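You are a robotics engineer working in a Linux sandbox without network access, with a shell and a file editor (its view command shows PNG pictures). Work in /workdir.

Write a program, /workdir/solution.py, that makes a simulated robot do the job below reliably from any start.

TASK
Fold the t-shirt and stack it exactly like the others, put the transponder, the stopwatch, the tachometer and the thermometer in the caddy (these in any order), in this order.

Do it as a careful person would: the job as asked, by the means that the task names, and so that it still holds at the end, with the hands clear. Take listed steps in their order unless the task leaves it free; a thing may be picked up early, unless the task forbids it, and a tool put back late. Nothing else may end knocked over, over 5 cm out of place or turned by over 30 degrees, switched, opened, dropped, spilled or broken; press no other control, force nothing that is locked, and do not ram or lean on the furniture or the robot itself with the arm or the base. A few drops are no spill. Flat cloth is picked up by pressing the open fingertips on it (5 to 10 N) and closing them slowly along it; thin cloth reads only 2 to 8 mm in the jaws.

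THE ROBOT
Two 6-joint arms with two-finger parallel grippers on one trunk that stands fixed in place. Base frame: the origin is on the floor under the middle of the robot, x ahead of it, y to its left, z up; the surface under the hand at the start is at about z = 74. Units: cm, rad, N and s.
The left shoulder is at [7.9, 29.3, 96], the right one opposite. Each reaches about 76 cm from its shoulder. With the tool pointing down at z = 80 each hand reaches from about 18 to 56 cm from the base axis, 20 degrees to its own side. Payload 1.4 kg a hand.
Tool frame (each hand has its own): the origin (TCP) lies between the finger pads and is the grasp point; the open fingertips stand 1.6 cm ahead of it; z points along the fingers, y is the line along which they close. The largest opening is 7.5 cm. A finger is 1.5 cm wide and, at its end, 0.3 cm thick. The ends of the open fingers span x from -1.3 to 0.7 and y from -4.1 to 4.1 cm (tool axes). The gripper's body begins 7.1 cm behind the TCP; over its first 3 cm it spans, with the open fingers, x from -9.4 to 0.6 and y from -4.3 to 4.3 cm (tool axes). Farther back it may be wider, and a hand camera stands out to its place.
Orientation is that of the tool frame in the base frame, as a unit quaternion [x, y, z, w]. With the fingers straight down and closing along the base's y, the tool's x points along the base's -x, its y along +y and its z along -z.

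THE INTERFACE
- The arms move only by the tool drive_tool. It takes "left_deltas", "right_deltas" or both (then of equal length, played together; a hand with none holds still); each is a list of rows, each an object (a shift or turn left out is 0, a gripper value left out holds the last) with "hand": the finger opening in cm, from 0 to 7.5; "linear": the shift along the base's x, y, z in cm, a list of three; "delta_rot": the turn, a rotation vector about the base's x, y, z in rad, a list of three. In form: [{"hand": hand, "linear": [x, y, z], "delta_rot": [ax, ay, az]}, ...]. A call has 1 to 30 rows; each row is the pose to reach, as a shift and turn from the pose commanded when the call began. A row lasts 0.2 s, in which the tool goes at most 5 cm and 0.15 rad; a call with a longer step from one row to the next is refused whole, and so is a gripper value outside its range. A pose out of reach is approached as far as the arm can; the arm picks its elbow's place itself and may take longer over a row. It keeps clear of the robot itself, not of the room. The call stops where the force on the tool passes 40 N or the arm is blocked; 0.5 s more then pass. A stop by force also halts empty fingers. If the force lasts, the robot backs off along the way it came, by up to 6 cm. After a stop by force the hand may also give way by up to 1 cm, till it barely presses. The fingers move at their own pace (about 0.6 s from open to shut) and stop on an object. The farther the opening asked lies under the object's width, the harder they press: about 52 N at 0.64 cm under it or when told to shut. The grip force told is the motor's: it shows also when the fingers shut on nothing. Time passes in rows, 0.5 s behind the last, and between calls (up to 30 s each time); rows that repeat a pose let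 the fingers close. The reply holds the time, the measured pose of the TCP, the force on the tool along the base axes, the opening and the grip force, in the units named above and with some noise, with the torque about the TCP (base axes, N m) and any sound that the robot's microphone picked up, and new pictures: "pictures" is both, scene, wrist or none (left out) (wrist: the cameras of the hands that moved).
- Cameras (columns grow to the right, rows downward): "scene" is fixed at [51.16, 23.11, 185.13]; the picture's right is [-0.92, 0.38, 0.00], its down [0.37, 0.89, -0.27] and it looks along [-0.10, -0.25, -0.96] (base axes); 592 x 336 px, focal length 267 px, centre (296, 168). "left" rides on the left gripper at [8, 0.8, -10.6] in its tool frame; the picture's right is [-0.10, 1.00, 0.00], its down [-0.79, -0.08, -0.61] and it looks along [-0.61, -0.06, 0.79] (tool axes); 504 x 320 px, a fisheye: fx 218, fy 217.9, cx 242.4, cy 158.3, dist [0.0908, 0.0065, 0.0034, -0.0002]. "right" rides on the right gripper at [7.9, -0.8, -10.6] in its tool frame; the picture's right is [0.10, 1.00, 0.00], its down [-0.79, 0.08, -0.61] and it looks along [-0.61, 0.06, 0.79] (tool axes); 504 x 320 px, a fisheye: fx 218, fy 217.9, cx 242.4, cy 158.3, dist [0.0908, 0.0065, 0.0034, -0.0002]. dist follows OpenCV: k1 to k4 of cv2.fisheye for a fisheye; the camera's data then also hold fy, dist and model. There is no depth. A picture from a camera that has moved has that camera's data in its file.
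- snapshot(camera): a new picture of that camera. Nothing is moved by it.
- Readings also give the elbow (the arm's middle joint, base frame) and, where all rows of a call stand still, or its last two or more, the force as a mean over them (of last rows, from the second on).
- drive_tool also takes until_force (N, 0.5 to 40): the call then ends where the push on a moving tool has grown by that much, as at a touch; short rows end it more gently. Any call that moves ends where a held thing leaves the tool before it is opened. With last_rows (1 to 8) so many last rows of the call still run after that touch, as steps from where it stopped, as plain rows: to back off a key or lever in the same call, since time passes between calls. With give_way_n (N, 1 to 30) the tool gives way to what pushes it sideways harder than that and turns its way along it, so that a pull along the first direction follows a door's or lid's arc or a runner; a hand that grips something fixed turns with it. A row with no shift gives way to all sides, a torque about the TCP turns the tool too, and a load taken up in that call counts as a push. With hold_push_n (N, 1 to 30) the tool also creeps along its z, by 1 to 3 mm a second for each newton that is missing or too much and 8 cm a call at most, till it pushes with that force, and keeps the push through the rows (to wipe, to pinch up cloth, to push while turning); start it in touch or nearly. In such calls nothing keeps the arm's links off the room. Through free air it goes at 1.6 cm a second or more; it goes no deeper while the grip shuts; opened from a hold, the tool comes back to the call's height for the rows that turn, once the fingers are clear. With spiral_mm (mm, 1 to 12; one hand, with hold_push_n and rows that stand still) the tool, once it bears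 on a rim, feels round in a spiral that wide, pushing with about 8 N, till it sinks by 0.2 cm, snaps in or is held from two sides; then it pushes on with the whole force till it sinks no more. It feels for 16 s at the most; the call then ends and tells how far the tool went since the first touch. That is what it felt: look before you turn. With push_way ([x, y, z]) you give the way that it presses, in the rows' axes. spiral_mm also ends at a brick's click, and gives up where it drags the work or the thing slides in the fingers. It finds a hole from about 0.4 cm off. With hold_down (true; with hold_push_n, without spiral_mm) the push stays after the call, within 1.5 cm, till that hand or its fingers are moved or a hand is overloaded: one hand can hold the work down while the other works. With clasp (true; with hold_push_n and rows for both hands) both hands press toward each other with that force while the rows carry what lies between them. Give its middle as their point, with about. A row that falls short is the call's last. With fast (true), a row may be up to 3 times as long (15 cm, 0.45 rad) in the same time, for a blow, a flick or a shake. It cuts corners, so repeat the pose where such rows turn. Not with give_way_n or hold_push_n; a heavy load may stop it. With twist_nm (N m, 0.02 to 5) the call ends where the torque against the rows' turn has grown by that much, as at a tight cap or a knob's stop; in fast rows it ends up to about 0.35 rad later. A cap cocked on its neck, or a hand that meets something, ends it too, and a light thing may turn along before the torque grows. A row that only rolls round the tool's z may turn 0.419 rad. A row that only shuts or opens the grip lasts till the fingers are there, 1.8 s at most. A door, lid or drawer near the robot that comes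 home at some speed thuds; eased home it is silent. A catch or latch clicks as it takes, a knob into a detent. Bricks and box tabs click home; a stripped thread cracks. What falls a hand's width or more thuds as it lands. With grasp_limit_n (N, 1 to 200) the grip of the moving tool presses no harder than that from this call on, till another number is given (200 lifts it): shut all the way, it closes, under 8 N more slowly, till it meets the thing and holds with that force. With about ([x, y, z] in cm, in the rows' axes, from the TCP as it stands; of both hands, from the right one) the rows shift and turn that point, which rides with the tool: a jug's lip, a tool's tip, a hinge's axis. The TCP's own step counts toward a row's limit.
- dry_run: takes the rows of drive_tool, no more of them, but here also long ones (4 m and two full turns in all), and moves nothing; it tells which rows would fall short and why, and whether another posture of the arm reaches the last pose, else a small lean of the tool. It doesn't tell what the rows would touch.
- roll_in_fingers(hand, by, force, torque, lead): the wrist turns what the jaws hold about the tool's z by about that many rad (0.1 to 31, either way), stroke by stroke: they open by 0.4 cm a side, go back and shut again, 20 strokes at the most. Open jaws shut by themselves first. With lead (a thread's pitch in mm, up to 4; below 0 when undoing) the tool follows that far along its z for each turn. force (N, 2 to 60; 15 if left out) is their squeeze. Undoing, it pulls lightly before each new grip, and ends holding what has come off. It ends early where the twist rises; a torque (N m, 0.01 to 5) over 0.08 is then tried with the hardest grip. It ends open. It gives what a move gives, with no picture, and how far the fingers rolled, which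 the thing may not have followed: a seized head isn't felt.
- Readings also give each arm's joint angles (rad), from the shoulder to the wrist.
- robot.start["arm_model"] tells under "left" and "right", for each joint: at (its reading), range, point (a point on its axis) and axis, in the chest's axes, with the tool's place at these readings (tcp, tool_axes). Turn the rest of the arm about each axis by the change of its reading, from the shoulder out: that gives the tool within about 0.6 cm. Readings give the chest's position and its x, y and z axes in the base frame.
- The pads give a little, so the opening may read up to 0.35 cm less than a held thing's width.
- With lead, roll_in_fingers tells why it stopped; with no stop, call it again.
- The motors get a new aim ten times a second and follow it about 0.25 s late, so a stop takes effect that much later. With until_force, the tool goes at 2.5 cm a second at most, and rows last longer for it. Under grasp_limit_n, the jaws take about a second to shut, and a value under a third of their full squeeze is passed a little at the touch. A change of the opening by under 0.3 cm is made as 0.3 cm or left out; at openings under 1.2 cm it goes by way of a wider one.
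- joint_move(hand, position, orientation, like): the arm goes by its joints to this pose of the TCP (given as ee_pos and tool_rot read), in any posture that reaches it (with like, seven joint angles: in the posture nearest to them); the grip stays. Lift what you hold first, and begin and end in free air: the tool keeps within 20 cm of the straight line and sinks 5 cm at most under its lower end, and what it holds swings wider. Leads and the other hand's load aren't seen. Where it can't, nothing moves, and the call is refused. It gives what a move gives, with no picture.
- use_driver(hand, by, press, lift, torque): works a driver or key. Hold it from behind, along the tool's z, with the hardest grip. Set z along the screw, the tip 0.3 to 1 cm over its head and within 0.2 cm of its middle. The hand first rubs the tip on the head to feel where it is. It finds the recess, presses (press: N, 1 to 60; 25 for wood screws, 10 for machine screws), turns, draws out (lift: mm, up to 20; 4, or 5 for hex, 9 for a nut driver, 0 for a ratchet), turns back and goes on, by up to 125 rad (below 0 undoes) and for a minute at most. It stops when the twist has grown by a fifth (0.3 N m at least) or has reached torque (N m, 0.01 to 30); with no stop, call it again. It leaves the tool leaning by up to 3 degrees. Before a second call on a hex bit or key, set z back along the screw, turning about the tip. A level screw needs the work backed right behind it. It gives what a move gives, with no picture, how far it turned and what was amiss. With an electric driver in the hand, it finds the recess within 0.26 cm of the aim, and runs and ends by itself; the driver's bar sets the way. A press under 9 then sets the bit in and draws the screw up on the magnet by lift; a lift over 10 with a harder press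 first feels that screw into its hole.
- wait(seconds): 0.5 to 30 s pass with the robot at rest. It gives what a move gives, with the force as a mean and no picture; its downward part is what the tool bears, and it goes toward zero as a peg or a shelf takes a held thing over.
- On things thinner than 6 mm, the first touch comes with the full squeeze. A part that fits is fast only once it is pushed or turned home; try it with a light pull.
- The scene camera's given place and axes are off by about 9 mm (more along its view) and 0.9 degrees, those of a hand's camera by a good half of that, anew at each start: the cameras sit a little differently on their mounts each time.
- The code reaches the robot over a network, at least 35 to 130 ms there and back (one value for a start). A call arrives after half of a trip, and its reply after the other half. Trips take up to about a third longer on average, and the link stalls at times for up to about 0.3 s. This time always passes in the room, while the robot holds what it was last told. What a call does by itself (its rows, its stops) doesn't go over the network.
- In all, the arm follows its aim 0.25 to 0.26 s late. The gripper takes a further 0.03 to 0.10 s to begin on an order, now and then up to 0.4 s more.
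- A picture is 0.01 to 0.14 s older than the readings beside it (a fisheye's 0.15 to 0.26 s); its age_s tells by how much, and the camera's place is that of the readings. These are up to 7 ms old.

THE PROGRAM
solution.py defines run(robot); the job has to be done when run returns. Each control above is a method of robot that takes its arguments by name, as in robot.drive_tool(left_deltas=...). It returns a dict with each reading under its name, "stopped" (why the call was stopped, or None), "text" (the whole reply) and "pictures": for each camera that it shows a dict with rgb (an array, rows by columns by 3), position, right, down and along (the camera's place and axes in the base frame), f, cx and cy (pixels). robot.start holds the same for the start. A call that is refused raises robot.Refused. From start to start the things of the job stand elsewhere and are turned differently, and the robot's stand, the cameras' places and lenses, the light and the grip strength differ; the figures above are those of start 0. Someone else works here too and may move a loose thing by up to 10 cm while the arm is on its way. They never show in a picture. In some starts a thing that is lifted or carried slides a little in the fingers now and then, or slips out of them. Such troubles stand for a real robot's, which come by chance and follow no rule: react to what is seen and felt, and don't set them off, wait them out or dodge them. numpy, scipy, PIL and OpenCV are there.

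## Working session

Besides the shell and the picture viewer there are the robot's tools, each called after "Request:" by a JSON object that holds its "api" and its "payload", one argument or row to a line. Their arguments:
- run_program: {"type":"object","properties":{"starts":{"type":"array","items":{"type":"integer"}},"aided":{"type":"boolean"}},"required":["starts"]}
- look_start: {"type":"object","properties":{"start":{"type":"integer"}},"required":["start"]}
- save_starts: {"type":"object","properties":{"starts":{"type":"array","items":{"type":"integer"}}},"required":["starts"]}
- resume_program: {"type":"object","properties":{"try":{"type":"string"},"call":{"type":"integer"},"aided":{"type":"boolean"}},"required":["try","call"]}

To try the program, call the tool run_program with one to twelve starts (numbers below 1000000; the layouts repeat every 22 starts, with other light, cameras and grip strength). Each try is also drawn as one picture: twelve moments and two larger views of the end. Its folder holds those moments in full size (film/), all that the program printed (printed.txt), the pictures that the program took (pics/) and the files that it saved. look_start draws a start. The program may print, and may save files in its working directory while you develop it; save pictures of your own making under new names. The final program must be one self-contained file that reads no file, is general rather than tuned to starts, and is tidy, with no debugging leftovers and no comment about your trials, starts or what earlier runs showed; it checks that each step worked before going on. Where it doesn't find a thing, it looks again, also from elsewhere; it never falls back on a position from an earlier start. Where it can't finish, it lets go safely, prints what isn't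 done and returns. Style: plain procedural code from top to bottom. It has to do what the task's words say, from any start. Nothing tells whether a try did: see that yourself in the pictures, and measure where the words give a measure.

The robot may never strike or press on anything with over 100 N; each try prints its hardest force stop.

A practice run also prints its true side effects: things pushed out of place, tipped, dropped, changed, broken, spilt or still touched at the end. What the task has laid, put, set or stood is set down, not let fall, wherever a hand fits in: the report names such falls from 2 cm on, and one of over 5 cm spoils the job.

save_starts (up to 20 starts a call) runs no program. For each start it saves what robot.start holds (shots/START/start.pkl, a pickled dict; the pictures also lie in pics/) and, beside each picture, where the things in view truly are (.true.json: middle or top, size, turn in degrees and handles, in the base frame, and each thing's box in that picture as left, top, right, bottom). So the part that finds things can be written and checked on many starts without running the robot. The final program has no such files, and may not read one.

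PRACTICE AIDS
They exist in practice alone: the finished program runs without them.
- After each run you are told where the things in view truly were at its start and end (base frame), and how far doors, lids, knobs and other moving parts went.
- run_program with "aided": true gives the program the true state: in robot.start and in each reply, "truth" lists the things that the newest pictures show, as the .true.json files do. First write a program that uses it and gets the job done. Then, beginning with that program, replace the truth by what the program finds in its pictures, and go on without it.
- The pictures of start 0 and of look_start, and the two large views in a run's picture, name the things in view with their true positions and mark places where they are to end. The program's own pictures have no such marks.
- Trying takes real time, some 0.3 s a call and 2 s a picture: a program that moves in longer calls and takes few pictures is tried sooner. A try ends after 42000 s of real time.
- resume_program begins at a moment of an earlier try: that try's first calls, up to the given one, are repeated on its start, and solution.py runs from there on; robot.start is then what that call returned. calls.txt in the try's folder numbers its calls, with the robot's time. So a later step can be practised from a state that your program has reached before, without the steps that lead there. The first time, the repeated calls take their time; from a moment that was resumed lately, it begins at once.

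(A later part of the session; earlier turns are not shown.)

```bash
cd /workdir; cat src/g_pinch.py src/h_spread.py
```

```text
# ---------------------------------------------------------------- pinching cloth

CLOTH_IN_JAWS = 0.08
NEAREST_X = 20.5
# Kinds of pinch: how far inside the edge one finger presses, the opening, how much lower the other is, and the force.
SHEET = {"bite": 2.8, "gap": 5.2, "dip": 0.3, "force": 6, "pace": 1.2}
HEAP = {"bite": 3.2, "gap": 5.8, "dip": 0.4, "force": 6, "pace": 1.2}
LAYERS = {"bite": 2.6, "gap": 5.4, "dip": 0.0, "force": 7, "pace": 0.75}


def things_on_table(rig):
    return [box for name, box in rig["boxes"].items() if name != "plate"]


def table_gaps(rig, points):
    """How far points of the table are from the things that stand on it."""
    return box_gaps(things_on_table(rig), np.insert(np.asarray(points)[:, :2], 2, TABLE - 9, axis=1))


def edge_spot(rig, mask, target, kind, inward=None):
    """The point a bite inside the cloth's free edge where that is nearest to target, and the way inward there."""
    outline = outline_of(mask)
    crowding = np.maximum(2.2 - table_gaps(rig, outline), 0) + np.maximum(NEAREST_X - 1.5 - outline[:, 0], 0)
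    point = outline[(np.linalg.norm(outline - target[:2], axis=1) + 9 * crowding).argmin()]
    way = unit(PLAN[mask & (np.linalg.norm(PLAN - point, axis=2) < 5)].mean(0) - point)
    return clear_spot(rig, point + kind["bite"] * way, angle_of(way) if inward is None else inward, kind)


def clear_spot(rig, point, inward, kind):
    """The spot with its way inward turned till the outer finger comes down clear of other things."""
    point, angles = at_height(point, TOUCH_LEVEL), inward + 0.2 * np.arange(-7, 8)
    outer = np.array([point - kind["gap"] * level(angle) for angle in angles])
    crowding = np.maximum(2.2 - table_gaps(rig, outer), 0) + np.maximum(NEAREST_X - 3 - outer[:, 0], 0)
    return point, angles[(np.abs(angles - inward) + 2 * crowding).argmin()]


def held(point, yaw, travel=0.0, lead=0.0):
    """A wish for fingertips at the point, with the hand leaning ahead of them along the direction of travel."""
    return np.asarray(point, float), tool_axes(yaw, lead, travel + np.pi)


def plan_pinch(rig, spots, kind, turns=None, square=1.0):
    """Axes for pinching each hand's spot that leave its wrist room for the turn to come, and their cost."""
    def wishes(side):
        (point, inward), spin = spots[side], turns[side] if turns else 0
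        for roll in wrapped(inward + np.array([0.5, -0.5]) * np.pi - bearing(side, point)):
            wish = held(point - 1.5 * (kind["dip"] > 0) * level(inward), roll + bearing(side, point), inward,
                        -kind["dip"] / kind["gap"])
            yield wish, (max(abs(roll) - 1.7, 0) ** 2 + 0.5 * max(abs(roll + spin) - 1.7, 0) ** 2 + 0.03 * roll ** 2
                         + failed_before(rig, (point, wish[1])))

    best = (None, np.inf)
    choices = sorted(itertools.product(*map(wishes, spots)), key=lambda choice: sum(c[1] for c in choice))
    for lean, choice in itertools.product((0, 0.8), choices):
        strain, wished = sum(c[1] for c in choice), {s: c[0] for s, c in zip(spots, choice)}
        if strain + 0.15 + lean < best[1]:
            seeds = {s: (point, leaned(s, point, axes, lean)[0]) for s, (point, axes) in wished.items()}
            poses, cost = arranged(rig, wished, seeds, even=7, square=square)
            best = min(best, ({s: poses[s][1] for s in spots}, strain + cost), key=lambda plan: plan[1])
    return best


def holding(rig):
    return [s for s in SIDES if s in rig["shut on cloth"] and opening(rig, s) > CLOTH_IN_JAWS]


def let_go(rig, ways, gap=3.5):
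    """Opens the fingers, strokes the edge that they held along each hand's way, and takes them up."""
    rig["shut on cloth"] -= set(ways)
    ends = {}
    for s, way in ways.items():
        tip = true_tip(rig, s)
        end = np.maximum(tip + way + 2 * UP, [min(tip[0], NEAREST_X), -np.inf, 0])
        ends[s] = end + max(3.5 - box_gaps(things_on_table(rig), [end])[0], 0) * UP
    path = [{s: (ends[s], rig["aim"][s][1]) for s in ways},
            {s: (np.maximum(ends[s] + 8 * UP, [NEAREST_X + 1, -np.inf, 0]), rig["aim"][s][1]) for s in ways}]
    drive(rig, stage(hands=dict.fromkeys(ways, gap)), *way_through(rig, path, (2.2, 4.5)))


def pinch(rig, spots, plan, kind):
    """Presses one fingertip on each spot and draws the other toward it from outside. True if all hands hold cloth."""
    def at(height, width, force=0.0):
        poses = {}
        for s in sides:
            (point, inward), closing = spots[s], plan[s][:, 1] * np.sign(plan[s][:, 1] @ level(spots[s][1]))
            point = (point + (deeper * level(inward) - closing * [1, 1, 0] * width / 2) * (kind["dip"] > 0)
                     + (height + abs(closing[2]) * width / 2) * UP)
            poses[s] = aimed(rig, s, tip_pose(point, plan[s]), force)
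        return poses, {s: width for s in sides}

    sides, gap, deeper = list(spots), kind["gap"], 0
    approach = free_way(rig, *at(11, gap))
    for deeper in (0, 1.3):
        force = kind["force"] + 1.5 * deeper
        closing = [stage(*at(0, width, force)) for width in np.linspace(gap, 0, int(gap / kind["pace"]) + 1)[1:]]
        shut = stage(hands=dict.fromkeys(sides, 0))
        if not (drive(rig, *approach, stage(*at(3, gap), step=2.1), stage(*at(0, gap), step=1.1),
                      stage(*at(0, gap, force), step=2))
                and all(true_tip(rig, s)[2] < spots[s][0][2] + 2.3 + kind["dip"] / 2 for s in sides)
                and (drive(rig, *closing, shut) or drive(rig, closing[-1], shut))):
            break
        rig["shut on cloth"] |= set(sides)
        sides, approach = [s for s in spots if s not in holding(rig)], []
        if not sides:
            return True
    rig["failed grips"] += [(spots[s][0], plan[s]) for s in sides]
    let_go(rig, {s: -3 * level(spots[s][1]) for s in spots})
    return False


def put_down(rig):
    """After a slip or a stop: lowers into the free space whatever the hands still hold up, and lets go."""
    sides = [s for s in holding(rig) if true_tip(rig, s)[2] > TABLE + 12]
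    if len(sides) == 1:
        let_go(rig, {OTHER[sides[0]]: 0})
        drive(rig, stage({OTHER[sides[0]]: parked(rig, OTHER[sides[0]])}))
    if sides:
        across = {s: rig["middle"] + 10 * SIGN[s] * (len(sides) - 1) for s in sides}
        glide(rig, [{s: held([x, across[s], z], bearing(s, [x, across[s]])) for s in sides}
                    for x, z in ((52, max(true_tip(rig, sides[0])[2], TABLE + 30)), (32, TABLE + 5))], 4.8)
    let_go(rig, dict.fromkeys(sides or SIDES, 0))


# ---------------------------------------------------------------- spreading the shirt

HANG_Z = 135.0
CHEST_X = 43.0
# Where the flat shirt is gripped, an outside point nearest to that place, and the middle of the rim that shows it.
GRIPS = {"hem corner": [(13.9, 2.0), (21.0, -5.0), HEM_CORNER], "hem fold": [(7.2, 2.8), (7.2, -1.0), HEM_CORNER],
         "sleeve": [(21.0, 36.2), (25.0, 42.5), CUFF_TOP], "shoulder": [(17.0, 38.8), (19.5, 43.0), (3, 45)],
         "yoke": [(11.3, 41.5), (13.4, 46.3), (3, 45)], "shoulder fold": [(7.5, 43.1), (9.0, 47.2), (3, 45)]}


def watch_pose(rig, side):
    return pose_at(side, [33, rig["middle"] + 23 * SIGN[side], 98], -0.7 * SIGN[side], 0.9)


def hanging_length(picture, top):
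    """How far the cloth in a hand's picture hangs down below the point top."""
    mask = morph(colour_mask(cv2.blur(balanced(picture), (3, 3)), "cloth"), cv2.MORPH_OPEN, 1)
    eye, forward, lengths = picture["position"], unit((top - picture["position"]) * [1, 1, 0]), [25]
    for patch in patches(mask, 60):
        d = rays(picture, pixels_of(patch))
        points = eye + d * ((top - eye) @ forward / np.maximum(d @ forward, 0.01))[:, None]
        if np.median(np.linalg.norm(points[:, :2] - top[:2], axis=1)) < 11:
            lengths.append(top[2] - points[:, 2].min())
    return min(max(lengths), 54)


def corners_of(rig, mask):
    """Places where the cloth's edge juts out, and how sharply; far ones count more, as they hung free when laid."""
    outline, corners = outline_of(mask), []
    fullness = cv2.filter2D(mask.astype(np.float32), -1, disc(5 / CELL) / disc(5 / CELL).sum())
    score = (0.004 * np.minimum(outline[:, 0], 62) - np.maximum(value_at(fullness, outline), 0.25)
             + 0.01 * np.minimum(np.linalg.norm(outline - PLAN[mask].mean(0), axis=1), 14)
             - 0.1 * np.maximum(4 - table_gaps(rig, outline), 0))
    for point, _ in rig["failed grips"][-6:]:
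        score[np.linalg.norm(outline - point[:2], axis=1) < 6] -= 0.15
    for _ in range(6):
        corners.append((outline[score.argmax()], score.max()))
        score[np.linalg.norm(outline - corners[-1][0], axis=1) < 7] -= 1
    return corners


def pick_up_corner(rig, mask, passed_over):
    """One hand takes a corner of the heap, but none of so many best ones. Gives that hand, or None."""
    for corner, _ in corners_of(rig, mask)[passed_over:]:
        spot = edge_spot(rig, mask, corner, HEAP)
        plans = {s: plan_pinch(rig, {s: spot}, HEAP) for s in SIDES}
        side = min(SIDES, key=lambda s: plans[s][1])
        if plans[side][1] < 2:
            break
    return side if pinch(rig, {side: spot}, plans[side][0], HEAP) else None


def take_far_end(rig, holder):
    """The holder hangs the shirt up and trails its end over the table, where the other hand takes it.

    Gives the length of cloth between the hands, or None."""
    taker = OTHER[holder]
    top, away = np.array([47, rig["middle"] + 7 * SIGN[taker], HANG_Z]), np.array([0, SIGN[holder], 0])
    rising = at_height((rig["aim"][holder][0] * 2 + top) / 3, max(rig["aim"][holder][0][2], TABLE + 26))
    drive(rig, stage({holder: pose_at(holder, rising), taker: parked(rig, taker)}),
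          stage({holder: pose_at(holder, top), taker: watch_pose(rig, taker)}, {taker: 7}, hold=2))
    if holding(rig) != [holder]:
        return None
    length = hanging_length(take_picture(rig, taker), fingertip(measured(rig, holder)))
    end = at_height(top + 30 * away, TABLE + max(length - 19, 8))
    drive(rig, stage({holder: pose_at(holder, at_height(top + away, TABLE + length + 2))}),
          stage({holder: pose_at(holder, end, -0.8 * SIGN[holder])}, step=4))
    mask = shirt_mask(rig, take_picture(rig, "scene"))[0]
    if mask is None or holding(rig) != [holder]:
        return None
    spots = {taker: edge_spot(rig, mask, end - 200 * away, HEAP)}
    return length - 2.5 if pinch(rig, spots, plan_pinch(rig, spots, HEAP)[0], HEAP) else None


def trailing(drop):
    """How a hand trails so much hanging cloth onto the table: rows of way still to go, height, lean ahead and pace."""
    top = min(drop + 15, 53)
    return np.array([(drop + 13, top, 0, 3), (drop + 10, top - 4, 0, 3.5), (drop + 4.5, drop + 1, 0, 4.4),
                     (drop / 2 + 0.5, drop / 2, 0.2, 4.4), (5, 5.5, 0.45, 4), (0, 2.2, 0.6, 2)])


def doubling(turning):
    """Likewise for a shirt held by a fold line: its low side is trailed so far back, and its middle laid over that."""
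    return np.array([(turning - 31, 38.3, 0, 2.5), (turning - 27, 34.3, 0, 2), (turning - 12, 20.3, 0, 3.3),
                     (turning - 2, 16.5, 0, 3), (turning, 15.8, 0, 0.8), (13.5, 14.4, 0.1, 3), (7.5, 4.8, 0.3, 3.3),
                     (0, 2.5, 0.4, 1.8)])


def lay_out(ends, profiles, travel, yaws, final_yaws):
    """The path on which the hands follow their profiles, till the fingertips are at their ends."""
    path = [{} for _ in profiles["left"]]
    for s in SIDES:
        for i, (back, height, lead, _) in enumerate(profiles[s]):
            point = at_height(ends[s], TABLE + height) - back * level(travel)
            point[0] = np.clip(point[0], NEAREST_X, 73.5 - 1.5 * i)
            path[i][s] = held(point, yaws[s] if height > 6 else final_yaws[s], travel, lead)
    return path


def open_up(rig, holder):
    """From a hold in one hand: takes the shirt by two far ends, pulls it open and lays it down."""
    for last in (False, False, True):
        span = take_far_end(rig, holder)
        if span is None:
            return put_down(rig)
        taker = OTHER[holder]
        lifted = {taker: held([47, rig["middle"] + (span - 25) * SIGN[taker], TABLE + 32], -SIGN[taker]),
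                  holder: held([47, rig["middle"] + 21 * SIGN[holder], TABLE + 32], -SIGN[holder])}
        if span > 43 or last:
            break
        glide(rig, [lifted], 4.8)
        let_go(rig, {holder: [0, 6 * SIGN[holder], 0]})
        holder = taker
    yaws = {s: -1.2 * SIGN[s] for s in SIDES}
    paths = [lay_out({s: [27, rig["middle"] + SIGN[s] * width / 2] for s in SIDES}, dict.fromkeys(SIDES, trailing(24)),
                     np.pi, yaws, yaws) for width in (span, min(span, 43))]
    if glide(rig, [lifted] + paths[0][1:4] + paths[1][4:], 4.4):
        return let_go(rig, dict.fromkeys(SIDES, 5 * level(np.pi)))
    return put_down(rig)


def awkwardness(rig, frame):
    """How badly a flat shirt lies with its collar to the left: askew, too near or far, or with no room to grip it."""
    fingers = placed(frame, [(-7.2, -2.4), (7.2, -2.4), (-9.3, 48), (9.3, 48), (17.6, -1.7)])
    crowding = np.append(np.maximum(2 - table_gaps(rig, placed(frame, SHIRT_RIM[0][::4])), 0) / 2,
                         np.maximum(3.2 - table_gaps(rig, fingers), 0))
    return (crowding ** 2).sum() + 40 * frame[2] ** 2 + 0.1 * (placed(frame, [0, 36])[0] - CHEST_X) ** 2


def best_place(rig):
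    """The frame in which the flat shirt lies best."""
    frames = [np.append([CHEST_X + x, rig["middle"] + y] - placed([0, 0, angle], [0, 36]) * [1, 0.62], angle)
              for x in (0, 2, 4) for y in sorted(np.arange(-6, 6.1, 0.5), key=abs) for angle in 0.06 * np.arange(-4, 5)]
    return min(frames, key=lambda frame: awkwardness(rig, frame))


def choose_lay(rig, lays, most):
    """The lay that costs least, the arms' strain included, with its twist and the axes for its pinch; or None."""
    best = {"cost": most}
    for lay in sorted(lays, key=lambda lay: lay["cost"])[:11]:
        spots, ends = lay["spots"], lay["ends"]
        twist = wrapped(angle_of(ends["left"] - ends["right"]) - angle_of(spots["left"][0] - spots["right"][0]))
        crossing = sum(max(-SIGN[s] * bearing(s, spots[s][0]) - 1.15, 0) for s in SIDES)
        stretch = sum(max(np.hypot(*(spots[s][0] - ARM_BASE[s])[:2]) - 65, 0) for s in SIDES)
        cost = lay["cost"] + 0.1 * twist ** 2 + 20 * max(abs(twist) - 2.1, 0) + 4 * crossing + 0.5 * min(stretch, 4)
        if cost < best["cost"]:
            plan, strain = plan_pinch(rig, spots, SHEET, dict.fromkeys(SIDES, twist))
            if strain < 3.5 and cost + 0.6 * strain < best["cost"]:
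                best = dict(lay, cost=cost + 0.6 * strain, twist=twist, plan=plan)
    return best if "plan" in best else None


def lay_anew(rig, lay):
    """Hangs up the shirt that is pinched at the lay's two spots, and lays it down. True if it was held to the end."""
    spots, plan, twist, travel = lay["spots"], lay["plan"], lay["twist"], lay["travel"]
    folds, line = lay["name"] == "fold", angle_of(lay["ends"]["left"] - lay["ends"]["right"])
    skew = {s: 0 if folds else (yaw_of(plan[s]) + twist - travel) % np.pi - np.pi / 2 for s in SIDES}
    yaws = {s: yaw_of(plan[s]) + twist - skew[s] for s in SIDES}
    final_yaws = {s: yaws[s] + skew[s] * (1 - 2 * lay["over"]) for s in SIDES}
    path = lay_out(lay["ends"], lay["profiles"], travel, yaws, final_yaws)
    for wishes, s in itertools.product(path if folds else [], SIDES):
        wishes[s] = wishes[s][0], turn(0.7 * SIGN[s] * level(line + np.pi / 2)) @ wishes[s][1]
    start, top = (np.mean([points[s][0] for s in SIDES], 0) for points in (spots, path[0]))
    lift = []
    for share, height in ((0.02, 0.15), (0.3, 0.5), (0.75, 0.95)):
        arms = {s: (1 - height) * turn(share * twist * UP) @ (spots[s][0] - start)
                + height * turn((share - 1) * twist * UP) @ (path[0][s][0] - top) for s in SIDES}
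        lift.append({s: held(start + [share, share, height] * (top - start) + arms[s],
                             yaw_of(plan[s]) + share * (twist - skew[s])) for s in SIDES})
    if not glide(rig, lift + path, (4, 4.8, 4.8, *lay["profiles"]["left"][:, 3])):
        put_down(rig)
        return False
    let_go(rig, {s: 3 * SIGN[s] * level(line) if folds else 5.5 * level(travel) for s in SIDES})
    return True


def grip_on(rig, mask, frame, name, side):
    """A grip on one side of the shirt: its spot, its place on the flat shirt, and the doubt that it lies cleanly."""
    place, target, centre = np.array(GRIPS[name]) * [side, 1]
    local, misfit = fit_stretch(mask, centre, 10.5, frame)
    local = local if misfit < 0.24 else frame
    spot = edge_spot(rig, mask, placed(local, target), SHEET)
    off = seen_from(local, spot[0]) - place
    return {"spot": spot, "place": place + np.clip(off, -5, 5), "frame": local,
            "doubt": min(10 * max(misfit - 0.14, 0) + 0.3 * max(np.linalg.norm(off) - 1.5, 0), 4)}


def lay_by(name, cost, grips, goal, mirror, travel, profile):
    """A lay that brings the left and the right hand's grips, pulled taut, to their places in the goal frame."""
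    places = [grip["place"] * [mirror, 1] for grip in grips]
    ends, apart = placed(goal, places), np.linalg.norm(grips[0]["spot"][0] - grips[1]["spot"][0])
    length = np.linalg.norm(ends[0] - ends[1])
    span = max(np.clip(apart + 3, length - 3.7, length + 0.3), apart) + 3.3 * (name == "fold")
    return {"name": name, "cost": cost, "travel": travel, "over": mirror < 0, "angle": goal[2],
            "spots": {s: grip["spot"] for s, grip in zip(SIDES, grips)},
            "ends": {s: ends.mean(0) + SIGN[s] * span / 2 * unit(ends[0] - ends[1]) for s in SIDES},
            "profiles": {s: profile(abs(u), v) for s, (u, v) in zip(SIDES, places)}}


def shortfall(a, b):
    """How much nearer two grips lie to each other than on the flat shirt, beyond what a wrinkle explains."""
    return max(np.linalg.norm(a["place"] - b["place"]) - np.linalg.norm(a["spot"][0] - b["spot"][0]) - 3, 0)


def fold_lay(rig, grips, area):
    """The lay that takes the flat shirt by its far fold line, and tucks both sides under."""
    ends, goal = [grips["shoulder fold", 1], grips["hem fold", 1]], rig["place"]
    astray = sum(abs(grips[name, 1]["place"][0] - GRIPS[name][0][0]) for name in ("shoulder fold", "hem fold"))
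    cost = (0.5 + 1.2 * (ends[0]["doubt"] + ends[1]["doubt"]) + 0.8 * shortfall(*ends) + max(astray - 0.8, 0)
            + 0.3 * (grips["hem corner", -1]["doubt"] + grips["shoulder fold", -1]["doubt"])
            + 0.1 * grips["sleeve", 1]["doubt"] + max(1450 - area, 0) / 60)
    return lay_by("fold", cost, ends, goal, 1, goal[2], lambda u, v: doubling(23 + 0.075 * v))


def side_lay(rig, cost, ends, side):
    """The lay that takes the shirt by both ends of this side, and trails it toward the robot, collar to the left."""
    return lay_by("side", cost, ends, rig["place"], -side, rig["place"][2] + np.pi, lambda u, v: trailing(16.5 + u))


def lays_by_shape(rig, mask, frame, face_up, done):
    """The ways to lay a shirt whose shape is known; each costs about the number of lays that it leaves to do."""
    grips = {(name, side): grip_on(rig, mask, frame, name, side) for name in GRIPS for side in (1, -1)}
    neck_doubt, lays = min(grips["shoulder fold", side]["doubt"] for side in (1, -1)), []
    collar_near, collar_far = np.array([[66, rig["middle"] + 2, np.pi / 2], [24, rig["middle"] - 2, -np.pi / 2]])
    far_shoulder = placed(grips["shoulder fold", 1]["frame"], [15, 37])
    if face_up and np.cos(frame[2] - rig["place"][2]) > 0.7 and value_at(mask, far_shoulder):
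        lays.append(fold_lay(rig, grips, area_of(mask)))
    for side in (1, -1):
        upper = "shoulder" if grips["shoulder", side]["doubt"] < 1 else "sleeve"
        ends = [grips[upper, side], grips["hem corner", side]]
        cost = (3 - (face_up == (side < 0)) + 0.1 * ends[0]["doubt"] + min(0.5 * ends[1]["doubt"] ** 2, 2)
                + 0.1 * shortfall(*ends) + 0.35 * neck_doubt + (side < 0) * face_up * min(neck_doubt, 1))
        lays.append(side_lay(rig, cost, ends, side))
        for name, extra, weight in (("yoke", 0, 0.9), ("sleeve", 0.7, 0.3)):
            ends = [grips[name, side], grips[name, -side]]
            cost = 4.2 - (face_up == (side > 0)) + extra + weight * (ends[0]["doubt"] + ends[1]["doubt"])
            lays.append(lay_by("top", cost, ends, collar_near, side, np.pi, lambda u, v: trailing(v)))
        ends = [grips["hem corner", side], grips["hem corner", -side]]
        cost = (4.4 - (face_up == (side < 0)) + 0.4 * (ends[0]["doubt"] + ends[1]["doubt"]) + 0.2 * shortfall(*ends)
                - np.clip(neck_doubt - 0.8, 0, 1.3))
        if np.sin(frame[2]) > -0.7:
            lays.append(lay_by("hem", cost, ends, collar_far, -side, np.pi, lambda u, v: trailing(45 - v)))
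    # Laid by a diagonal, the shirt shows one sleeve far off, and the hem corner below that is its near end.
    outline, side = outline_of(mask), max((1, -1), key=lambda side: grips["sleeve", side]["spot"][0][0])
    from_neck = np.linalg.norm(outline - placed(frame, NECK), axis=1)
    if np.sin(frame[2]) < -0.5 and grips["hem corner", side]["doubt"] > 3 and neck_doubt < 1 and from_neck.max() > 33:
        tail = {"spot": edge_spot(rig, mask, outline[from_neck.argmax()], SHEET),
                "place": np.array(GRIPS["hem corner"][0]) * [side, 1]}
        lays.append(side_lay(rig, 1.5, [grips["sleeve", side], tail], side))
    for lay in lays:
        repeats = done[-7:].count(lay["name"])
        lay["cost"] += 0.25 * max(repeats - 2, 0) if lay["name"] == "side" else 0.4 * repeats
    return [lay for lay in lays if lay["over"] or lay["name"] != done[-1]]


def lays_by_corners(rig, mask):
    """The ways to lay the half open shirt by two corners that may be the ends of one of its sides."""
    lays = []
    for (a, sharp_a), (b, sharp_b) in itertools.combinations(corners_of(rig, mask), 2):
        spots = dict(zip(SIDES, (edge_spot(rig, mask, point, SHEET) for point in sorted((a, b), key=lambda p: -p[1]))))
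        span = np.linalg.norm(spots["left"][0] - spots["right"][0])
        if 24 < span < 42:
            lays.append({"name": "guess", "cost": -1 - 10 * (sharp_a + sharp_b) + 0.08 * abs(span - 34), "spots": spots,
                         "ends": {s: np.array([26, rig["middle"] + SIGN[s] * span / 2]) for s in SIDES},
                         "profiles": dict.fromkeys(SIDES, trailing(34)), "travel": np.pi, "over": False, "angle": None})
    return lays
```

```bash
cd /workdir; cat src/c_cam.py src/e_shape.py src/f_room.py
```

```text
# ---------------------------------------------------------------- cameras


def camera_axes(picture):
    return np.column_stack([picture["right"], picture["down"], picture["along"]])


def fisheye_radius(picture, angle):
    k, s = picture["dist"], angle * angle
    return angle * (1 + s * (k[0] + s * (k[1] + s * (k[2] + s * k[3]))))


def project(picture, points):
    """Pixels (column, row) of points of the base frame."""
    p = (np.asarray(points, float) - picture["position"]) @ camera_axes(picture)
    if "dist" in picture:
        r = np.maximum(np.hypot(p[..., 0], p[..., 1]), 1e-9)
        scale = fisheye_radius(picture, np.arctan2(r, p[..., 2])) / r
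    else:
        scale = 1 / np.maximum(p[..., 2], 1e-6)
    focal = np.array([picture["f"], picture.get("fy", picture["f"])])
    return p[..., :2] * scale[..., None] * focal + [picture["cx"], picture["cy"]]


def rays(picture, pixels):
    """Unit directions in the base frame of pixels (column, row)."""
    focal = np.array([picture["f"], picture.get("fy", picture["f"])])
    p = (np.asarray(pixels, float) - [picture["cx"], picture["cy"]]) / focal
    r = np.maximum(np.linalg.norm(p, axis=-1, keepdims=True), 1e-9)
    if "dist" in picture:
        angles = np.linspace(0, 1.7, 400)
        angle = np.interp(r, fisheye_radius(picture, angles), angles)
    else:
        angle = np.arctan(r)
    return np.concatenate([p / r * np.sin(angle), np.cos(angle)], -1) @ camera_axes(picture).T


def on_level(picture, pixels, z):
    """Where the rays of these pixels meet the level z."""
    d = rays(picture, pixels)
    return picture["position"] + d * ((z - picture["position"][2]) / np.minimum(d[..., 2:], -1e-3))


def sample(image, pixels):
    pixels = np.asarray(pixels, np.float32)
    return cv2.remap(image, pixels[..., 0], pixels[..., 1], cv2.INTER_LINEAR)


def moved_camera(picture, fix):
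    """The picture with its camera shifted by fix[:3] and turned by fix[3:]."""
    axes = turn(fix[3:]) @ camera_axes(picture)
    return dict(picture, position=picture["position"] + fix[:3],
                right=axes[:, 0], down=axes[:, 1], along=axes[:, 2])


# ---------------------------------------------------------------- colours

# name: hue, hue tolerance (OpenCV units), least saturation
COLOURS = {"transponder": (177, 6, 110), "stopwatch": (25, 6, 110), "tachometer": (111, 9, 120),
           "thermometer": (74, 20, 60), "cloth": (10.5, 6.5, 125), "basket": (103, 10, 60)}
INSTRUMENTS = ("transponder", "stopwatch", "tachometer", "thermometer")


def balanced(picture):
    """The picture's colours scaled so that its large grey surfaces are a neutral 160."""
    rgb = picture["rgb"].astype(np.float32)
    some = rgb[::4, ::4].reshape(-1, 3)
    grey = some[some.min(1) > 0.6 * some.max(1)]
    grey = grey[grey.sum(1) >= np.median(grey.sum(1))]
    return rgb * np.float32(160 / np.maximum(np.median(grey, 0), 1))


def colour_mask(rgb, name):
    hue, tolerance, saturation = COLOURS[name]
    hsv = cv2.cvtColor(rgb, cv2.COLOR_RGB2HSV)
    return ((np.abs((hsv[..., 0] / 2 - hue + 90) % 180 - 90) <= tolerance)
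            & (hsv[..., 1] * 255 > saturation) & (hsv[..., 1] * hsv[..., 2] > 20))


def disc(radius):
    size = 2 * int(round(radius)) + 1
    return cv2.getStructuringElement(cv2.MORPH_ELLIPSE, (size, size))


def morph(mask, operation, radius):
    return cv2.morphologyEx(mask.astype(np.uint8), operation, disc(radius)) > 0


def patches(mask, least=1):
    """The connected parts of a mask, largest first."""
    count, labels, stats, _ = cv2.connectedComponentsWithStats(mask.astype(np.uint8))
    order = sorted(range(1, count), key=lambda i: -stats[i, cv2.CC_STAT_AREA])
    return [labels == i for i in order[:12] if stats[i, cv2.CC_STAT_AREA] >= least]


def pixels_of(mask):
    return np.argwhere(mask)[:, ::-1].astype(np.float32)


def hull_centre(points):
    moments = cv2.moments(cv2.convexHull(np.asarray(points, np.float32)))
    if moments["m00"] < 1e-6:
        return np.mean(points, 0)
    return np.array([moments["m10"], moments["m01"]]) / moments["m00"]


# ---------------------------------------------------------------- the shirt's shape

CELL = 0.25
COMPLEX = np.array([1, 1j])
NECK_SEEN = 0.16
PLAN = np.stack(np.meshgrid(np.arange(12, 88, CELL), np.arange(-62, 62, CELL)), -1)
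# The flat shirt: across from its middle line, and up from its hem.
HEM_CORNER, ARMPIT, CUFF_BOTTOM, CUFF_TOP = np.array([[15.9, 0], [17.5, 28], [21.3, 27.7], [26.4, 36]])
SHOULDER, NECK_SIDE, NECK, PRINT_MIDDLE = np.array([[15.5, 42.7], [5.6, 47], [0, 45.7], [0, 29]])
HALF_SHIRT = np.array([HEM_CORNER, ARMPIT, CUFF_BOTTOM, CUFF_TOP, SHOULDER, NECK_SIDE, [2.4, 45.9]])
SHIRT = np.vstack([[0, 0], HALF_SHIRT, NECK, HALF_SHIRT[::-1] * [-1, 1]])
HALF_DOUBLED = np.array([HEM_CORNER, ARMPIT, [22, 29.5], [23, 38], [18, 38], [14, 35]])
DOUBLED = [np.minimum(SHIRT, [np.inf, 33]), np.vstack([HALF_DOUBLED, HALF_DOUBLED[::-1] * [-1, 1]])]


def plan_view(picture, z):
    """The picture's colours on the cells of the plan, taken to lie at the height z."""
    return sample(balanced(picture), project(picture, np.dstack([PLAN, np.full(PLAN.shape[:2], z)])))


def cells(points):
    return np.clip(np.round((np.asarray(points)[..., :2] - PLAN[0, 0]) / CELL).astype(np.int32),
                   0, np.array(PLAN.shape[1::-1], np.int32) - 1)


def value_at(image, points):
    index = cells(points)
    return image[index[..., 1], index[..., 0]]


def covered(polygon):
    return cv2.fillPoly(np.zeros(PLAN.shape[:2], np.uint8), [cells(polygon)], 1) > 0


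def area_of(mask):
    return mask.sum() * CELL ** 2


def rim(polygon, spacing=0.5):
    """Evenly spaced points round a counterclockwise polygon, and their outward normals."""
    closed = np.vstack([polygon, polygon[:1]])
    run = np.append(0, np.cumsum(np.linalg.norm(np.diff(closed, axis=0), axis=1)))
    points = np.column_stack([np.interp(np.arange(0, run[-1], spacing), run, closed[:, i]) for i in (0, 1)])
    along = ndimage.gaussian_filter1d(points, 0.6 / spacing, axis=0, order=1, mode="wrap")
    return points, along[:, ::-1] * [1, -1] / np.maximum(np.linalg.norm(along, axis=1, keepdims=True), 1e-9)


SHIRT_RIM = rim(SHIRT)


def outline_of(mask):
    """The outer edge of a mask of the plan, counterclockwise."""
    contour = max(cv2.findContours(mask.astype(np.uint8), cv2.RETR_EXTERNAL, cv2.CHAIN_APPROX_NONE)[0], key=len)
    return ndimage.gaussian_filter1d(PLAN[0, 0] + CELL * contour[::-1, 0], 1.0, axis=0, mode="wrap")


def placed(frame, points):
    """Points given in a frame (x, y, angle), in the base frame."""
    return np.asarray(points, float) @ turn(frame[2] * UP)[:2, :2].T + frame[:2]


def seen_from(frame, points):
    return (np.asarray(points, float)[..., :2] - frame[:2]) @ turn(frame[2] * UP)[:2, :2]


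def refined(model, edge, frame, widths):
    """The frame moved till the model's rim lies on the edge, and how well each point of the rim agrees."""
    frame, tree = np.array(frame, float), spatial.cKDTree(np.hstack([edge[0], 2 * edge[1]]))
    for width in widths:
        points, normals = placed(frame, model[0]), placed(frame * [0, 0, 1], model[1])
        distance, nearest = tree.query(np.hstack([points, 2 * normals]))
        weight, arm = np.exp(-0.5 * (distance / width) ** 2), points - frame[:2]
        slope = np.column_stack([normals, arm[:, 0] * normals[:, 1] - arm[:, 1] * normals[:, 0]])
        frame += np.linalg.solve((slope.T * weight) @ slope + np.diag([0.1, 0.1, 10]),
                                 (slope.T * weight) @ ((edge[0][nearest] - points) * normals).sum(1))
    return frame, weight


def fit_stretch(mask, centre, radius, frame=None):
    """Finds the shirt's rim round centre on the cloth's edge, about where the frame has it.

    Gives the frame of the shirt as that stretch shows it, and how badly it fits."""
    (points, normals), part = rim(outline_of(mask)), np.linalg.norm(SHIRT_RIM[0] - centre, axis=1) < radius
    index = (np.arange(len(points))[:, None] + np.flatnonzero(part)) % len(points)
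    turns = (normals @ COMPLEX)[index] / (SHIRT_RIM[1][part] @ COMPLEX)
    angles, middles, middle = np.angle(turns.mean(1)), points[index].mean(1), SHIRT_RIM[0][part].mean(0)
    misfits = wrapped(np.angle(turns) - angles[:, None]).std(1)
    if frame is not None:
        misfits += (0.015 * np.maximum(np.linalg.norm(middles - placed(frame, middle), axis=1) - 4, 0)
                    + 0.3 * np.maximum(np.abs(wrapped(angles - frame[2])) - 0.3, 0))
    best = misfits.argmin()
    return np.append(middles[best] - placed([0, 0, angles[best]], middle), angles[best]), misfits[best]


def likely_frames(model, edge, angles):
    """The frames, at these angles, that put most of the model's rim on parts of the edge that run the same way."""
    guesses = []
    for angle in angles:
        points, normals = (placed([0, 0, angle], part[::3]) for part in model)
        i, j = np.nonzero(normals @ edge[1].T > 0.94)
        origins = np.clip(np.round((edge[0][j] - points[i]) / 1.5).astype(int) + 90, 0, 199)
        votes = cv2.blur(np.bincount(origins @ [200, 1], minlength=40000).reshape(200, 200).astype(np.float32), (3, 3))
        for _ in range(2):
            x, y = np.unravel_index(votes.argmax(), votes.shape)
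            guesses.append((votes[x, y], 1.5 * (x - 90), 1.5 * (y - 90), angle))
            votes[max(x - 4, 0):x + 5, max(y - 4, 0):y + 5] = 0
    return [guess[1:] for guess in sorted(guesses)[-30:]]


def match_shirt(mask, angle):
    """The frame in which the shirt, flat or with its shoulders doubled over, best explains the cloth's edge.

    Also gives how well it does. angle tells how the shirt was laid, or is None."""
    edge, (neck, misfit), fits = rim(outline_of(mask)), fit_stretch(mask, NECK, 12), []
    angle = neck[2] if misfit < NECK_SEEN else angle
    angles = np.arange(0, 2 * np.pi, 0.1) if angle is None else angle + np.arange(-0.4, 0.45, 0.1)
    for shape in [SHIRT] if misfit < NECK_SEEN else [SHIRT] + DOUBLED:
        model = rim(shape)
        for guess in likely_frames(model, edge, angles):
            frame, weight = refined(model, edge, guess, (3, 2, 1.5, 1.2, 1.2))
            inside = covered(placed(frame, shape))
            fits.append((frame, weight @ (1 + 0.6 * (model[0][:, 1] > ARMPIT[1] - 4)) / len(edge[0])
                         - area_of(mask & ~inside) / 600 - area_of(inside & ~mask) / 4000))
    return max(fits, key=lambda fit: fit[1])




# ---------------------------------------------------------------- surveying the table

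PILE_HALF, PILE_TOP, PILE_SKEW = np.array([11.4, 10.3]), TABLE + 4.1, 0.035
CADDY_HALF, CADDY_TOP = np.array([8.0, 8.0]), TABLE + 3.5
BASKET_TOP = TABLE + 8.5
ROBOT_PLATE = (4.0, 0.0, 0.0, 13.5, 43.0, 89.0)
CORNERS = np.array([[1, -1], [1, 1], [-1, 1], [-1, -1]])


class GivenUp(Exception):
    """A part of the job cannot be done."""


def at_height(point, z):
    return np.array([point[0], point[1], z], float)


def footprint(picture, name, top):
    """The cells on which something of this colour and height stands."""
    views = [plan_view(picture, z) for z in (TABLE + 0.6, top - 0.4)]
    if name == "dark":
        masks = [(rgb.max(2) < 72) & (rgb.max(2) > 0) & (np.ptp(rgb, axis=2) < 30) for rgb in views]
    else:
        masks = [colour_mask(rgb, name) for rgb in views]
    return np.logical_and(*(ndimage.binary_fill_holes(morph(mask, cv2.MORPH_CLOSE, 2)) for mask in masks))


def fit_rectangle(mask, half, centre):
    """The frame of a rectangle near centre whose sides lie on the mask's edge, and the share of them that do."""
    model, edge = rim(CORNERS * half), rim(outline_of(mask))
    frame, weight = max((refined(model, edge, [*centre[:2], angle], (4, 3, 2, 1.5, 1, 1)) for angle in (0, 0.5, -0.5)),
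                        key=lambda fit: fit[1].sum() - abs(fit[0][2]))
    return frame, weight.mean()


def find_pile(picture, near):
    for patch in patches(morph(footprint(picture, "cloth", PILE_TOP), cv2.MORPH_OPEN, 6), 250 / CELL ** 2):
        if value_at(patch, near):
            frame, share = fit_rectangle(patch, PILE_HALF, near)
            if share > 0.45:
                return (*frame[:2], frame[2] + PILE_SKEW, *PILE_HALF, PILE_TOP)
    return None


def find_caddy(picture):
    dark = footprint(picture, "dark", CADDY_TOP) & (PLAN[..., 0] > 18)
    fits = [fit_rectangle(morph(patch, cv2.MORPH_DILATE, 8) & dark, CADDY_HALF, PLAN[patch].mean(0))
            for patch in patches(morph(dark, cv2.MORPH_OPEN, 18), 120 / CELL ** 2)]
    frame, share = max(fits, key=lambda fit: fit[1], default=(None, 0))
    return (*frame, *CADDY_HALF, CADDY_TOP) if share > 0.55 else None


def box_round(points, top):
    centre, size, degrees = cv2.minAreaRect(np.asarray(points, np.float32))
    return (*centre, np.radians(degrees), size[0] / 2, size[1] / 2, top)


def overview(rig):
    """Draws both hands in before the chest, where they hide neither the pile nor the caddy."""
    withdraw(rig, {s: pose_at(s, [21, 14 * SIGN[s], 103], -0.5 * SIGN[s]) for s in SIDES}, {s: 0 for s in SIDES})


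def find_marks(pictures, fixes):
    """Outlines of the instruments and the pile's print, each from the first picture that shows it whole."""
    marks = {}
    for picture, name in itertools.product(pictures, MARK_HEIGHT):
        if name not in marks:
            outline = find_mark(corrected(picture, fixes[picture.get("side", "scene")]), name)
            if outline is not None:
                marks[name] = outline
    return marks


def survey(rig):
    """Calibrates the cameras against each other and finds the pile, the caddy and all that is in the way."""
    overview(rig)
    pictures = [raw_picture(rig, "scene"), rig["robot"].start["pictures"]["scene"]]
    places = {name: mark_place(name, outline) for name, outline in find_marks(pictures, rig["fixes"]).items()}
    instruments = [place for name, place in places.items() if name != "print"]
    targets = {"left": np.mean(instruments, 0) if instruments else ARM_BASE["left"] + [45, 0, 0],
               "right": places.get("print", ARM_BASE["right"] + [20, 0, 0])}
    views = {"left": ((-16, -4, 26, 0), (-1, -4, 13, 0), (-6, -8, 14, 0.6), (-18, -2, 24, 0.25)),
             "right": ((1, 0, 29, 0), (1, 3, 16, 0), (4, 5, 20, -1.2), (13, 22, 25, 1.1))}
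    for i in range(4):
        drive(rig, *free_way(rig, {s: pose_at(s, at_height(targets[s], TABLE) + views[s][i][:3], views[s][i][3])
                                   for s in SIDES}))
        pictures += [raw_picture(rig, s) for s in SIDES]
    places = {name: mark_place(name, outline) for name, outline in find_marks(pictures, rig["fixes"]).items()}
    if "print" not in places:
        raise GivenUp("the pile of folded shirts was not found")
    rig["fixes"] = calibrate(pictures, places)
    for name, outline in find_marks(pictures, rig["fixes"]).items():
        if name != "print":
            rig["boxes"][name] = box_round(outline, TABLE + 2)
    for picture in (corrected(p, rig["fixes"][p.get("side", "scene")]) for p in pictures):
        if "pile" not in rig["boxes"] and (box := find_pile(picture, places["print"] + [5.3, 0, 0])):
            rig["boxes"]["pile"] = box
        if "caddy" not in rig["boxes"] and (box := find_caddy(picture)):
            rig["boxes"]["caddy"] = box
        if "basket" not in rig["boxes"]:
            for patch in patches(morph(footprint(picture, "basket", BASKET_TOP), cv2.MORPH_OPEN, 6), 2500)[:1]:
                rig["boxes"]["basket"] = box_round(PLAN[morph(patch, cv2.MORPH_DILATE, 7)], BASKET_TOP + 2)
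    if not {"pile", "caddy"} <= set(rig["boxes"]):
        raise GivenUp("the pile or the caddy was not found")
    outermost = max(placed(np.array(box), CORNERS * box[3:5])[:, 1].max()
                    for name, box in rig["boxes"].items() if name not in ("plate", "bound"))
    rig["boxes"]["bound"] = (50, max(outermost, rig["boxes"]["caddy"][1] + 17) + 20, 0, 60, 20, 200)
    rig["middle"] = (rig["boxes"]["pile"][1] + PILE_HALF[1] + rig["boxes"]["caddy"][1] - CADDY_HALF[1]) / 2


def parked(rig, side):
    beside = rig["boxes"]["caddy"][1] + 4 if side == "left" else rig["boxes"]["pile"][1] - 2
    return pose_at(side, [22, beside, 101], 0)


def shirt_mask(rig, picture, height=0.5):
    """The cells that the loose shirt covers, and those of them that show its white print."""
    rgb, pile = plan_view(picture, TABLE + height), np.array(rig["boxes"]["pile"])
    cloth = colour_mask(rgb, "cloth") & (PLAN[..., 1] > pile[1])
    for z in (TABLE, PILE_TOP):
        corners = [at_height(corner, z) for corner in placed(pile, CORNERS * (PILE_HALF + 1))]
        cloth &= ~covered(on_level(picture, project(picture, corners), TABLE + height))
    found = patches(morph(cloth, cv2.MORPH_OPEN, 2), 60 / CELL ** 2)
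    if not found:
        return None, None
    light, closed = rgb.min(2), morph(found[0], cv2.MORPH_CLOSE, 20)
    bare = (~morph(closed, cv2.MORPH_DILATE, 6) & (light > 110)).astype(np.float32)
    brighter = light * cv2.blur(bare, (45, 45)) > 1.07 * cv2.blur(light * bare, (45, 45))
    shirt = found[0] | morph(closed & brighter, cv2.MORPH_OPEN, 1)
    sealed = morph(shirt, cv2.MORPH_CLOSE, 4)
    holes = ndimage.binary_fill_holes(sealed) & ~morph(found[0], cv2.MORPH_CLOSE, 4)
    near_print = morph(morph(holes, cv2.MORPH_OPEN, 2), cv2.MORPH_DILATE, 12)
    mask = ndimage.binary_fill_holes(found[0] | (sealed | holes) & near_print)
    return mask, mask & ~cloth & (light > 100)


def look_at_shirt(rig, height=0.5):
    """Parks the hands and looks at the loose shirt from above, or else with the hands' cameras."""
    withdraw(rig, {s: parked(rig, s) for s in SIDES})
    for camera in ("scene",) + SIDES:
        mask, white = shirt_mask(rig, take_picture(rig, camera), height)
        if mask is not None:
            return mask, white
    raise GivenUp("the shirt was not found")
```

```bash
cd /workdir; grep -n -A200 "^END True" runs/026_start89/log.txt | cut -c1-230 | head -120; cat runs/026_start89/printed.txt | tail -30
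```

```text
210:END True None
211-#149 t=376.0 real=3797 fill_caddy/look_at_instruments/overview/withdraw L[ 21.1  14.1 103. ] F[-1  2 -2] g0.0/46 R[ 21.  -14.  102.9] F[ 0 -1  0] g0.0/41 
212-#150 t=None real=3797 fill_caddy/look_at_instruments 
213-ITEMS sto[45.4 29.8  2.9] tac[53.9 36.1  2. ] the[60.3 27.7  0. ] tra[40.3 36.4  0. ] cad[27.2 31.4  0. ]
214-GRIP transponder (array([40.3, 36.4, 74.3]), [0.0, 0.0, -1.0], 0.0, 0, 5.2)
215-#151 t=379.0 real=3801 fill_caddy/take_instrument L[40.3 36.4 84.7] F[-2  0  1] g7.46/0 
216-#152 t=380.1 real=3802 fill_caddy/take_instrument/look_closely/settle 
217-#153 t=None real=3803 fill_caddy/take_instrument/look_closely 
218-CLOSE 0.008254041461713003 tra[40.5 36.9  0.1]
219-GRIP transponder (array([40.5, 36.9, 74.3]), [0.0, 0.0, -1.0], 0.0, 0, 5.2)
220-#154 t=382.4 real=3805 fill_caddy/take_instrument L[40.7 36.9 80. ] F[1 0 0] g5.17/0 
221-#155 t=384.5 real=3807 fill_caddy/take_instrument/touch_down L[40.5 36.9 75.7] F[0 0 1] g5.17/0 
222-#156 t=386.8 real=3810 fill_caddy/take_instrument L[40.4 36.9 75.6] F[2 0 1] g2.53/29 
223-#157 t=388.1 real=3812 fill_caddy/take_instrument L[40.3 36.8 79.9] F[-4  0  0] g2.53/29 
224-TAKEN transponder True
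225-#158 t=392.4 real=3818 fill_caddy/set_down L[31.  27.8 81.4] F[ 1  1 -1] g2.53/29 
226-#159 t=394.6 real=3822 fill_caddy/set_down/touch_down L[30.9 27.9 76.2] F[0 1 0] g2.53/29 
227-SET True [30.8 27.5 74.7] [30.7 27.6 74.7]
228-#160 t=397.1 real=3824 fill_caddy/open_and_rise L[30.6 28.  89.8] F[-1  0 -2] g3.94/0 
229-#161 t=401.0 real=3828 fill_caddy/look_at_instruments/overview/withdraw L[ 20.9  14.  103. ] F[-1  2 -2] g0.0/42 R[ 21.  -14.  102.9] F[ 1 -1  0] g0.0/42 
230-#162 t=None real=3828 fill_caddy/look_at_instruments 
231-ITEMS sto[45.4 29.8  3. ] tac[53.9 36.1  2. ] the[60.3 27.7  0. ] tra[30.9 27.2  1.6] cad[27.2 31.4  0. ]
232-GRIP thermometer (array([60.3, 27.7, 74.3]), [0.35, 0.0, -0.94], 0.0, 0, 5.4)
233-#163 t=404.1 real=3831 fill_caddy/take_instrument L[56.3 28.1 84.3] F[-8  1 -1] g7.48/0 
234-#164 t=405.1 real=3832 fill_caddy/take_instrument/look_closely/settle 
235-#165 t=None real=3833 fill_caddy/take_instrument/look_closely 
236-CLOSE 0.2648232245734276 the[60.6 27.8  0. ]
237-GRIP thermometer (array([60.6, 27.8, 74.3]), [0.35, 0.0, -0.94], 0.0, 0, 5.4)
238-#166 t=407.5 real=3836 fill_caddy/take_instrument L[60.1 28.2 80.4] F[-4  0  0] g5.38/0 
239-#167 t=409.6 real=3838 fill_caddy/take_instrument/touch_down L[59.6 28.2 75.9] F[-8  0  2] g5.38/0 
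240-#168 t=411.9 real=3841 fill_caddy/take_instrument L[59.7 28.1 75.9] F[4 1 4] g2.74/29 
241-#169 t=413.3 real=3843 fill_caddy/take_instrument L[59.9 28.  79.8] F[-3  0 -2] g2.74/29 
242-TAKEN thermometer True
243-#170 t=417.9 real=3851 fill_caddy/set_down L[30.2 33.8 81.3] F[ 1  1 -2] g2.74/29 
244-#171 t=420.1 real=3854 fill_caddy/set_down/touch_down L[30.3 33.8 76.2] F[-1 -1  3] g2.74/29 
245-SET True [30.2 34.1 74.7] [30.2 34.1 74.7]
246-#172 t=422.7 real=3857 fill_caddy/open_and_rise L[30.  33.8 89.9] F[-3  1 -1] g4.13/0 
247-#173 t=426.6 real=3861 fill_caddy/look_at_instruments/overview/withdraw L[ 21.1  14.1 103. ] F[-2  2 -2] g0.0/31 R[ 21. -14. 103.] F[ 0  0 -1] g0.0/42 
248-#174 t=None real=3862 fill_caddy/look_at_instruments 
249-ITEMS sto[45.4 29.8  2.9] tac[53.9 36.1  2. ] the[30.4 33.7  1.6] tra[30.9 27.2  1.6] cad[27.2 31.4  0. ]
250-GRIP stopwatch (array([45.4, 29.8, 74.3]), [0.0, 0.0, -1.0], 3.14, 0, 7.4)
251-#175 t=429.5 real=3865 fill_caddy/take_instrument L[45.3 29.9 85. ] F[-5 -1  0] g7.5/0 
252-#176 t=430.6 real=3866 fill_caddy/take_instrument/look_closely/settle 
253-#177 t=None real=3866 fill_caddy/take_instrument/look_closely 
254-CLOSE -0.004092838633300551 sto[45.4 30.1  3. ]
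255-GRIP stopwatch (array([45.4, 30.1, 74.3]), [0.0, 0.0, -1.0], -3.14, 0, 7.4)
256-#178 t=433.0 real=3869 fill_caddy/take_instrument L[45.4 30.1 80.1] F[-3  0  0] g7.5/0 
257-#179 t=435.0 real=3870 fill_caddy/take_instrument/touch_down L[45.3 30.2 75.6] F[-1 -1  1] g7.5/0 
258-#180 t=437.5 real=3873 fill_caddy/take_instrument L[45.3 30.2 75.5] F[0 0 1] g4.7/29 
259-#181 t=438.8 real=3874 fill_caddy/take_instrument L[45.2 30.1 79.9] F[ 0  0 -1] g4.7/30 
260-TAKEN stopwatch True
261-#182 t=443.9 real=3880 fill_caddy/set_down L[24.4 28.4 81.6] F[ 1  0 -1] g4.7/30 
262-#183 t=446.2 real=3883 fill_caddy/set_down/touch_down L[24.4 28.5 76.2] F[0 1 1] g4.7/29 
263-SET True [24.3 28.  74.7] [24.2 28.3 74.7]
264-#184 t=448.6 real=3886 fill_caddy/open_and_rise L[30.1 28.8 90.3] F[-2  1 -1] g6.1/0 
265-#185 t=452.6 real=3889 fill_caddy/look_at_instruments/overview/withdraw L[ 20.9  14.1 103. ] F[-2  2 -2] g0.0/46 R[ 21.  -14.  102.9] F[-1 -1  0] g0.0/41 
266-#186 t=None real=3889 fill_caddy/look_at_instruments 
267-ITEMS sto[25.2 28.8  2.5] tac[53.9 36.1  2. ] the[30.3 33.7  1.6] tra[30.9 27.2  1.6] cad[27.2 31.4  0. ]
268-GRIP tachometer (array([53.9, 36.1, 74.3]), [0.0, 0.0, -1.0], -3.14, 0, 6.0)
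269-#187 t=456.4 real=3893 fill_caddy/take_instrument L[53.5 36.3 85. ] F[-8  0 -1] g7.45/0 
270-#188 t=457.5 real=3894 fill_caddy/take_instrument/look_closely/settle 
271-#189 t=None real=3894 fill_caddy/take_instrument/look_closely 
272-CLOSE -0.009079340815929865 tac[54.  36.4  2. ]
273-GRIP tachometer (array([54. , 36.4, 74.3]), [0.0, 0.0, -1.0], -3.14, 0, 6.0)
274-#190 t=459.9 real=3897 fill_caddy/take_instrument L[53.5 36.5 80. ] F[-2 -1  1] g5.95/0 
275-#191 t=462.0 real=3898 fill_caddy/take_instrument/touch_down L[53.5 36.5 75.6] F[-6  0  1] g5.95/0 
276-#192 t=464.2 real=3900 fill_caddy/take_instrument L[53.6 36.5 75.6] F[-2 -1  0] g3.35/29 
277-#193 t=465.7 real=3903 fill_caddy/take_instrument L[53.4 36.5 79.7] F[-4 -1  0] g3.35/29 
278-TAKEN tachometer True
279-#194 t=472.4 real=3912 fill_caddy/set_down L[24.  35.  81.7] F[ 2 -1 -1] g3.35/29 
280-#195 t=474.5 real=3915 fill_caddy/set_down L[22.2 35.2 81.5] F[-1  0 -1] g3.35/29 
281-#196 t=478.8 real=3921 fill_caddy/set_down/touch_down L[21.9 34.7 78.8] F[0 0 3] g3.35/28  !! ['stopped in row 18 (left hand): the force on the tool passed its limit at 44 N (the readings are from after the stop); the commande
282-#197 t=480.7 real=3924 fill_caddy/set_down L[23.  34.7 81.2] F[-1  0 -2] g3.35/29 
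283-#198 t=483.8 real=3929 fill_caddy/set_down/touch_down L[23.1 34.  76.3] F[-2  0 11] g3.34/29 
284-SET True [22.  35.  74.7] [22.9 34.4 74.9]
285-#199 t=486.2 real=3932 fill_caddy/open_and_rise L[30.3 34.4 89.9] F[-3  0 -1] g4.74/0 
286-#200 t=490.1 real=3935 fill_caddy/look_at_instruments/overview/withdraw L[ 21.2  14.  102.5] F[ 0  2 -1] g0.0/45 R[ 21.  -13.9 102.9] F[0 0 0] g0.0/41 
287-#201 t=None real=3936 fill_caddy/look_at_instruments 
288-#202 t=492.4 real=3938 fill_caddy/look_at_instruments L[23.  28.5 96.1] F[1 0 1] g7.45/0 
289-#203 t=493.4 real=3939 fill_caddy/look_at_instruments/settle 
290-#204 t=None real=3939 fill_caddy/look_at_instruments 
291-ITEMS sto[24.6 27.5  1.6] tac[23.4 33.2  1.7] the[30.3 33.9  1.6] tra[30.7 27.3  1.6] cad[27.1 31.5  0. ]
292-#205 t=495.2 real=3941 overview/withdraw L[ 20.9  14.2 102.9] F[-2  3 -3] g0.0/46 R[ 21. -14. 103.] F[0 0 0] g0.0/41 
```

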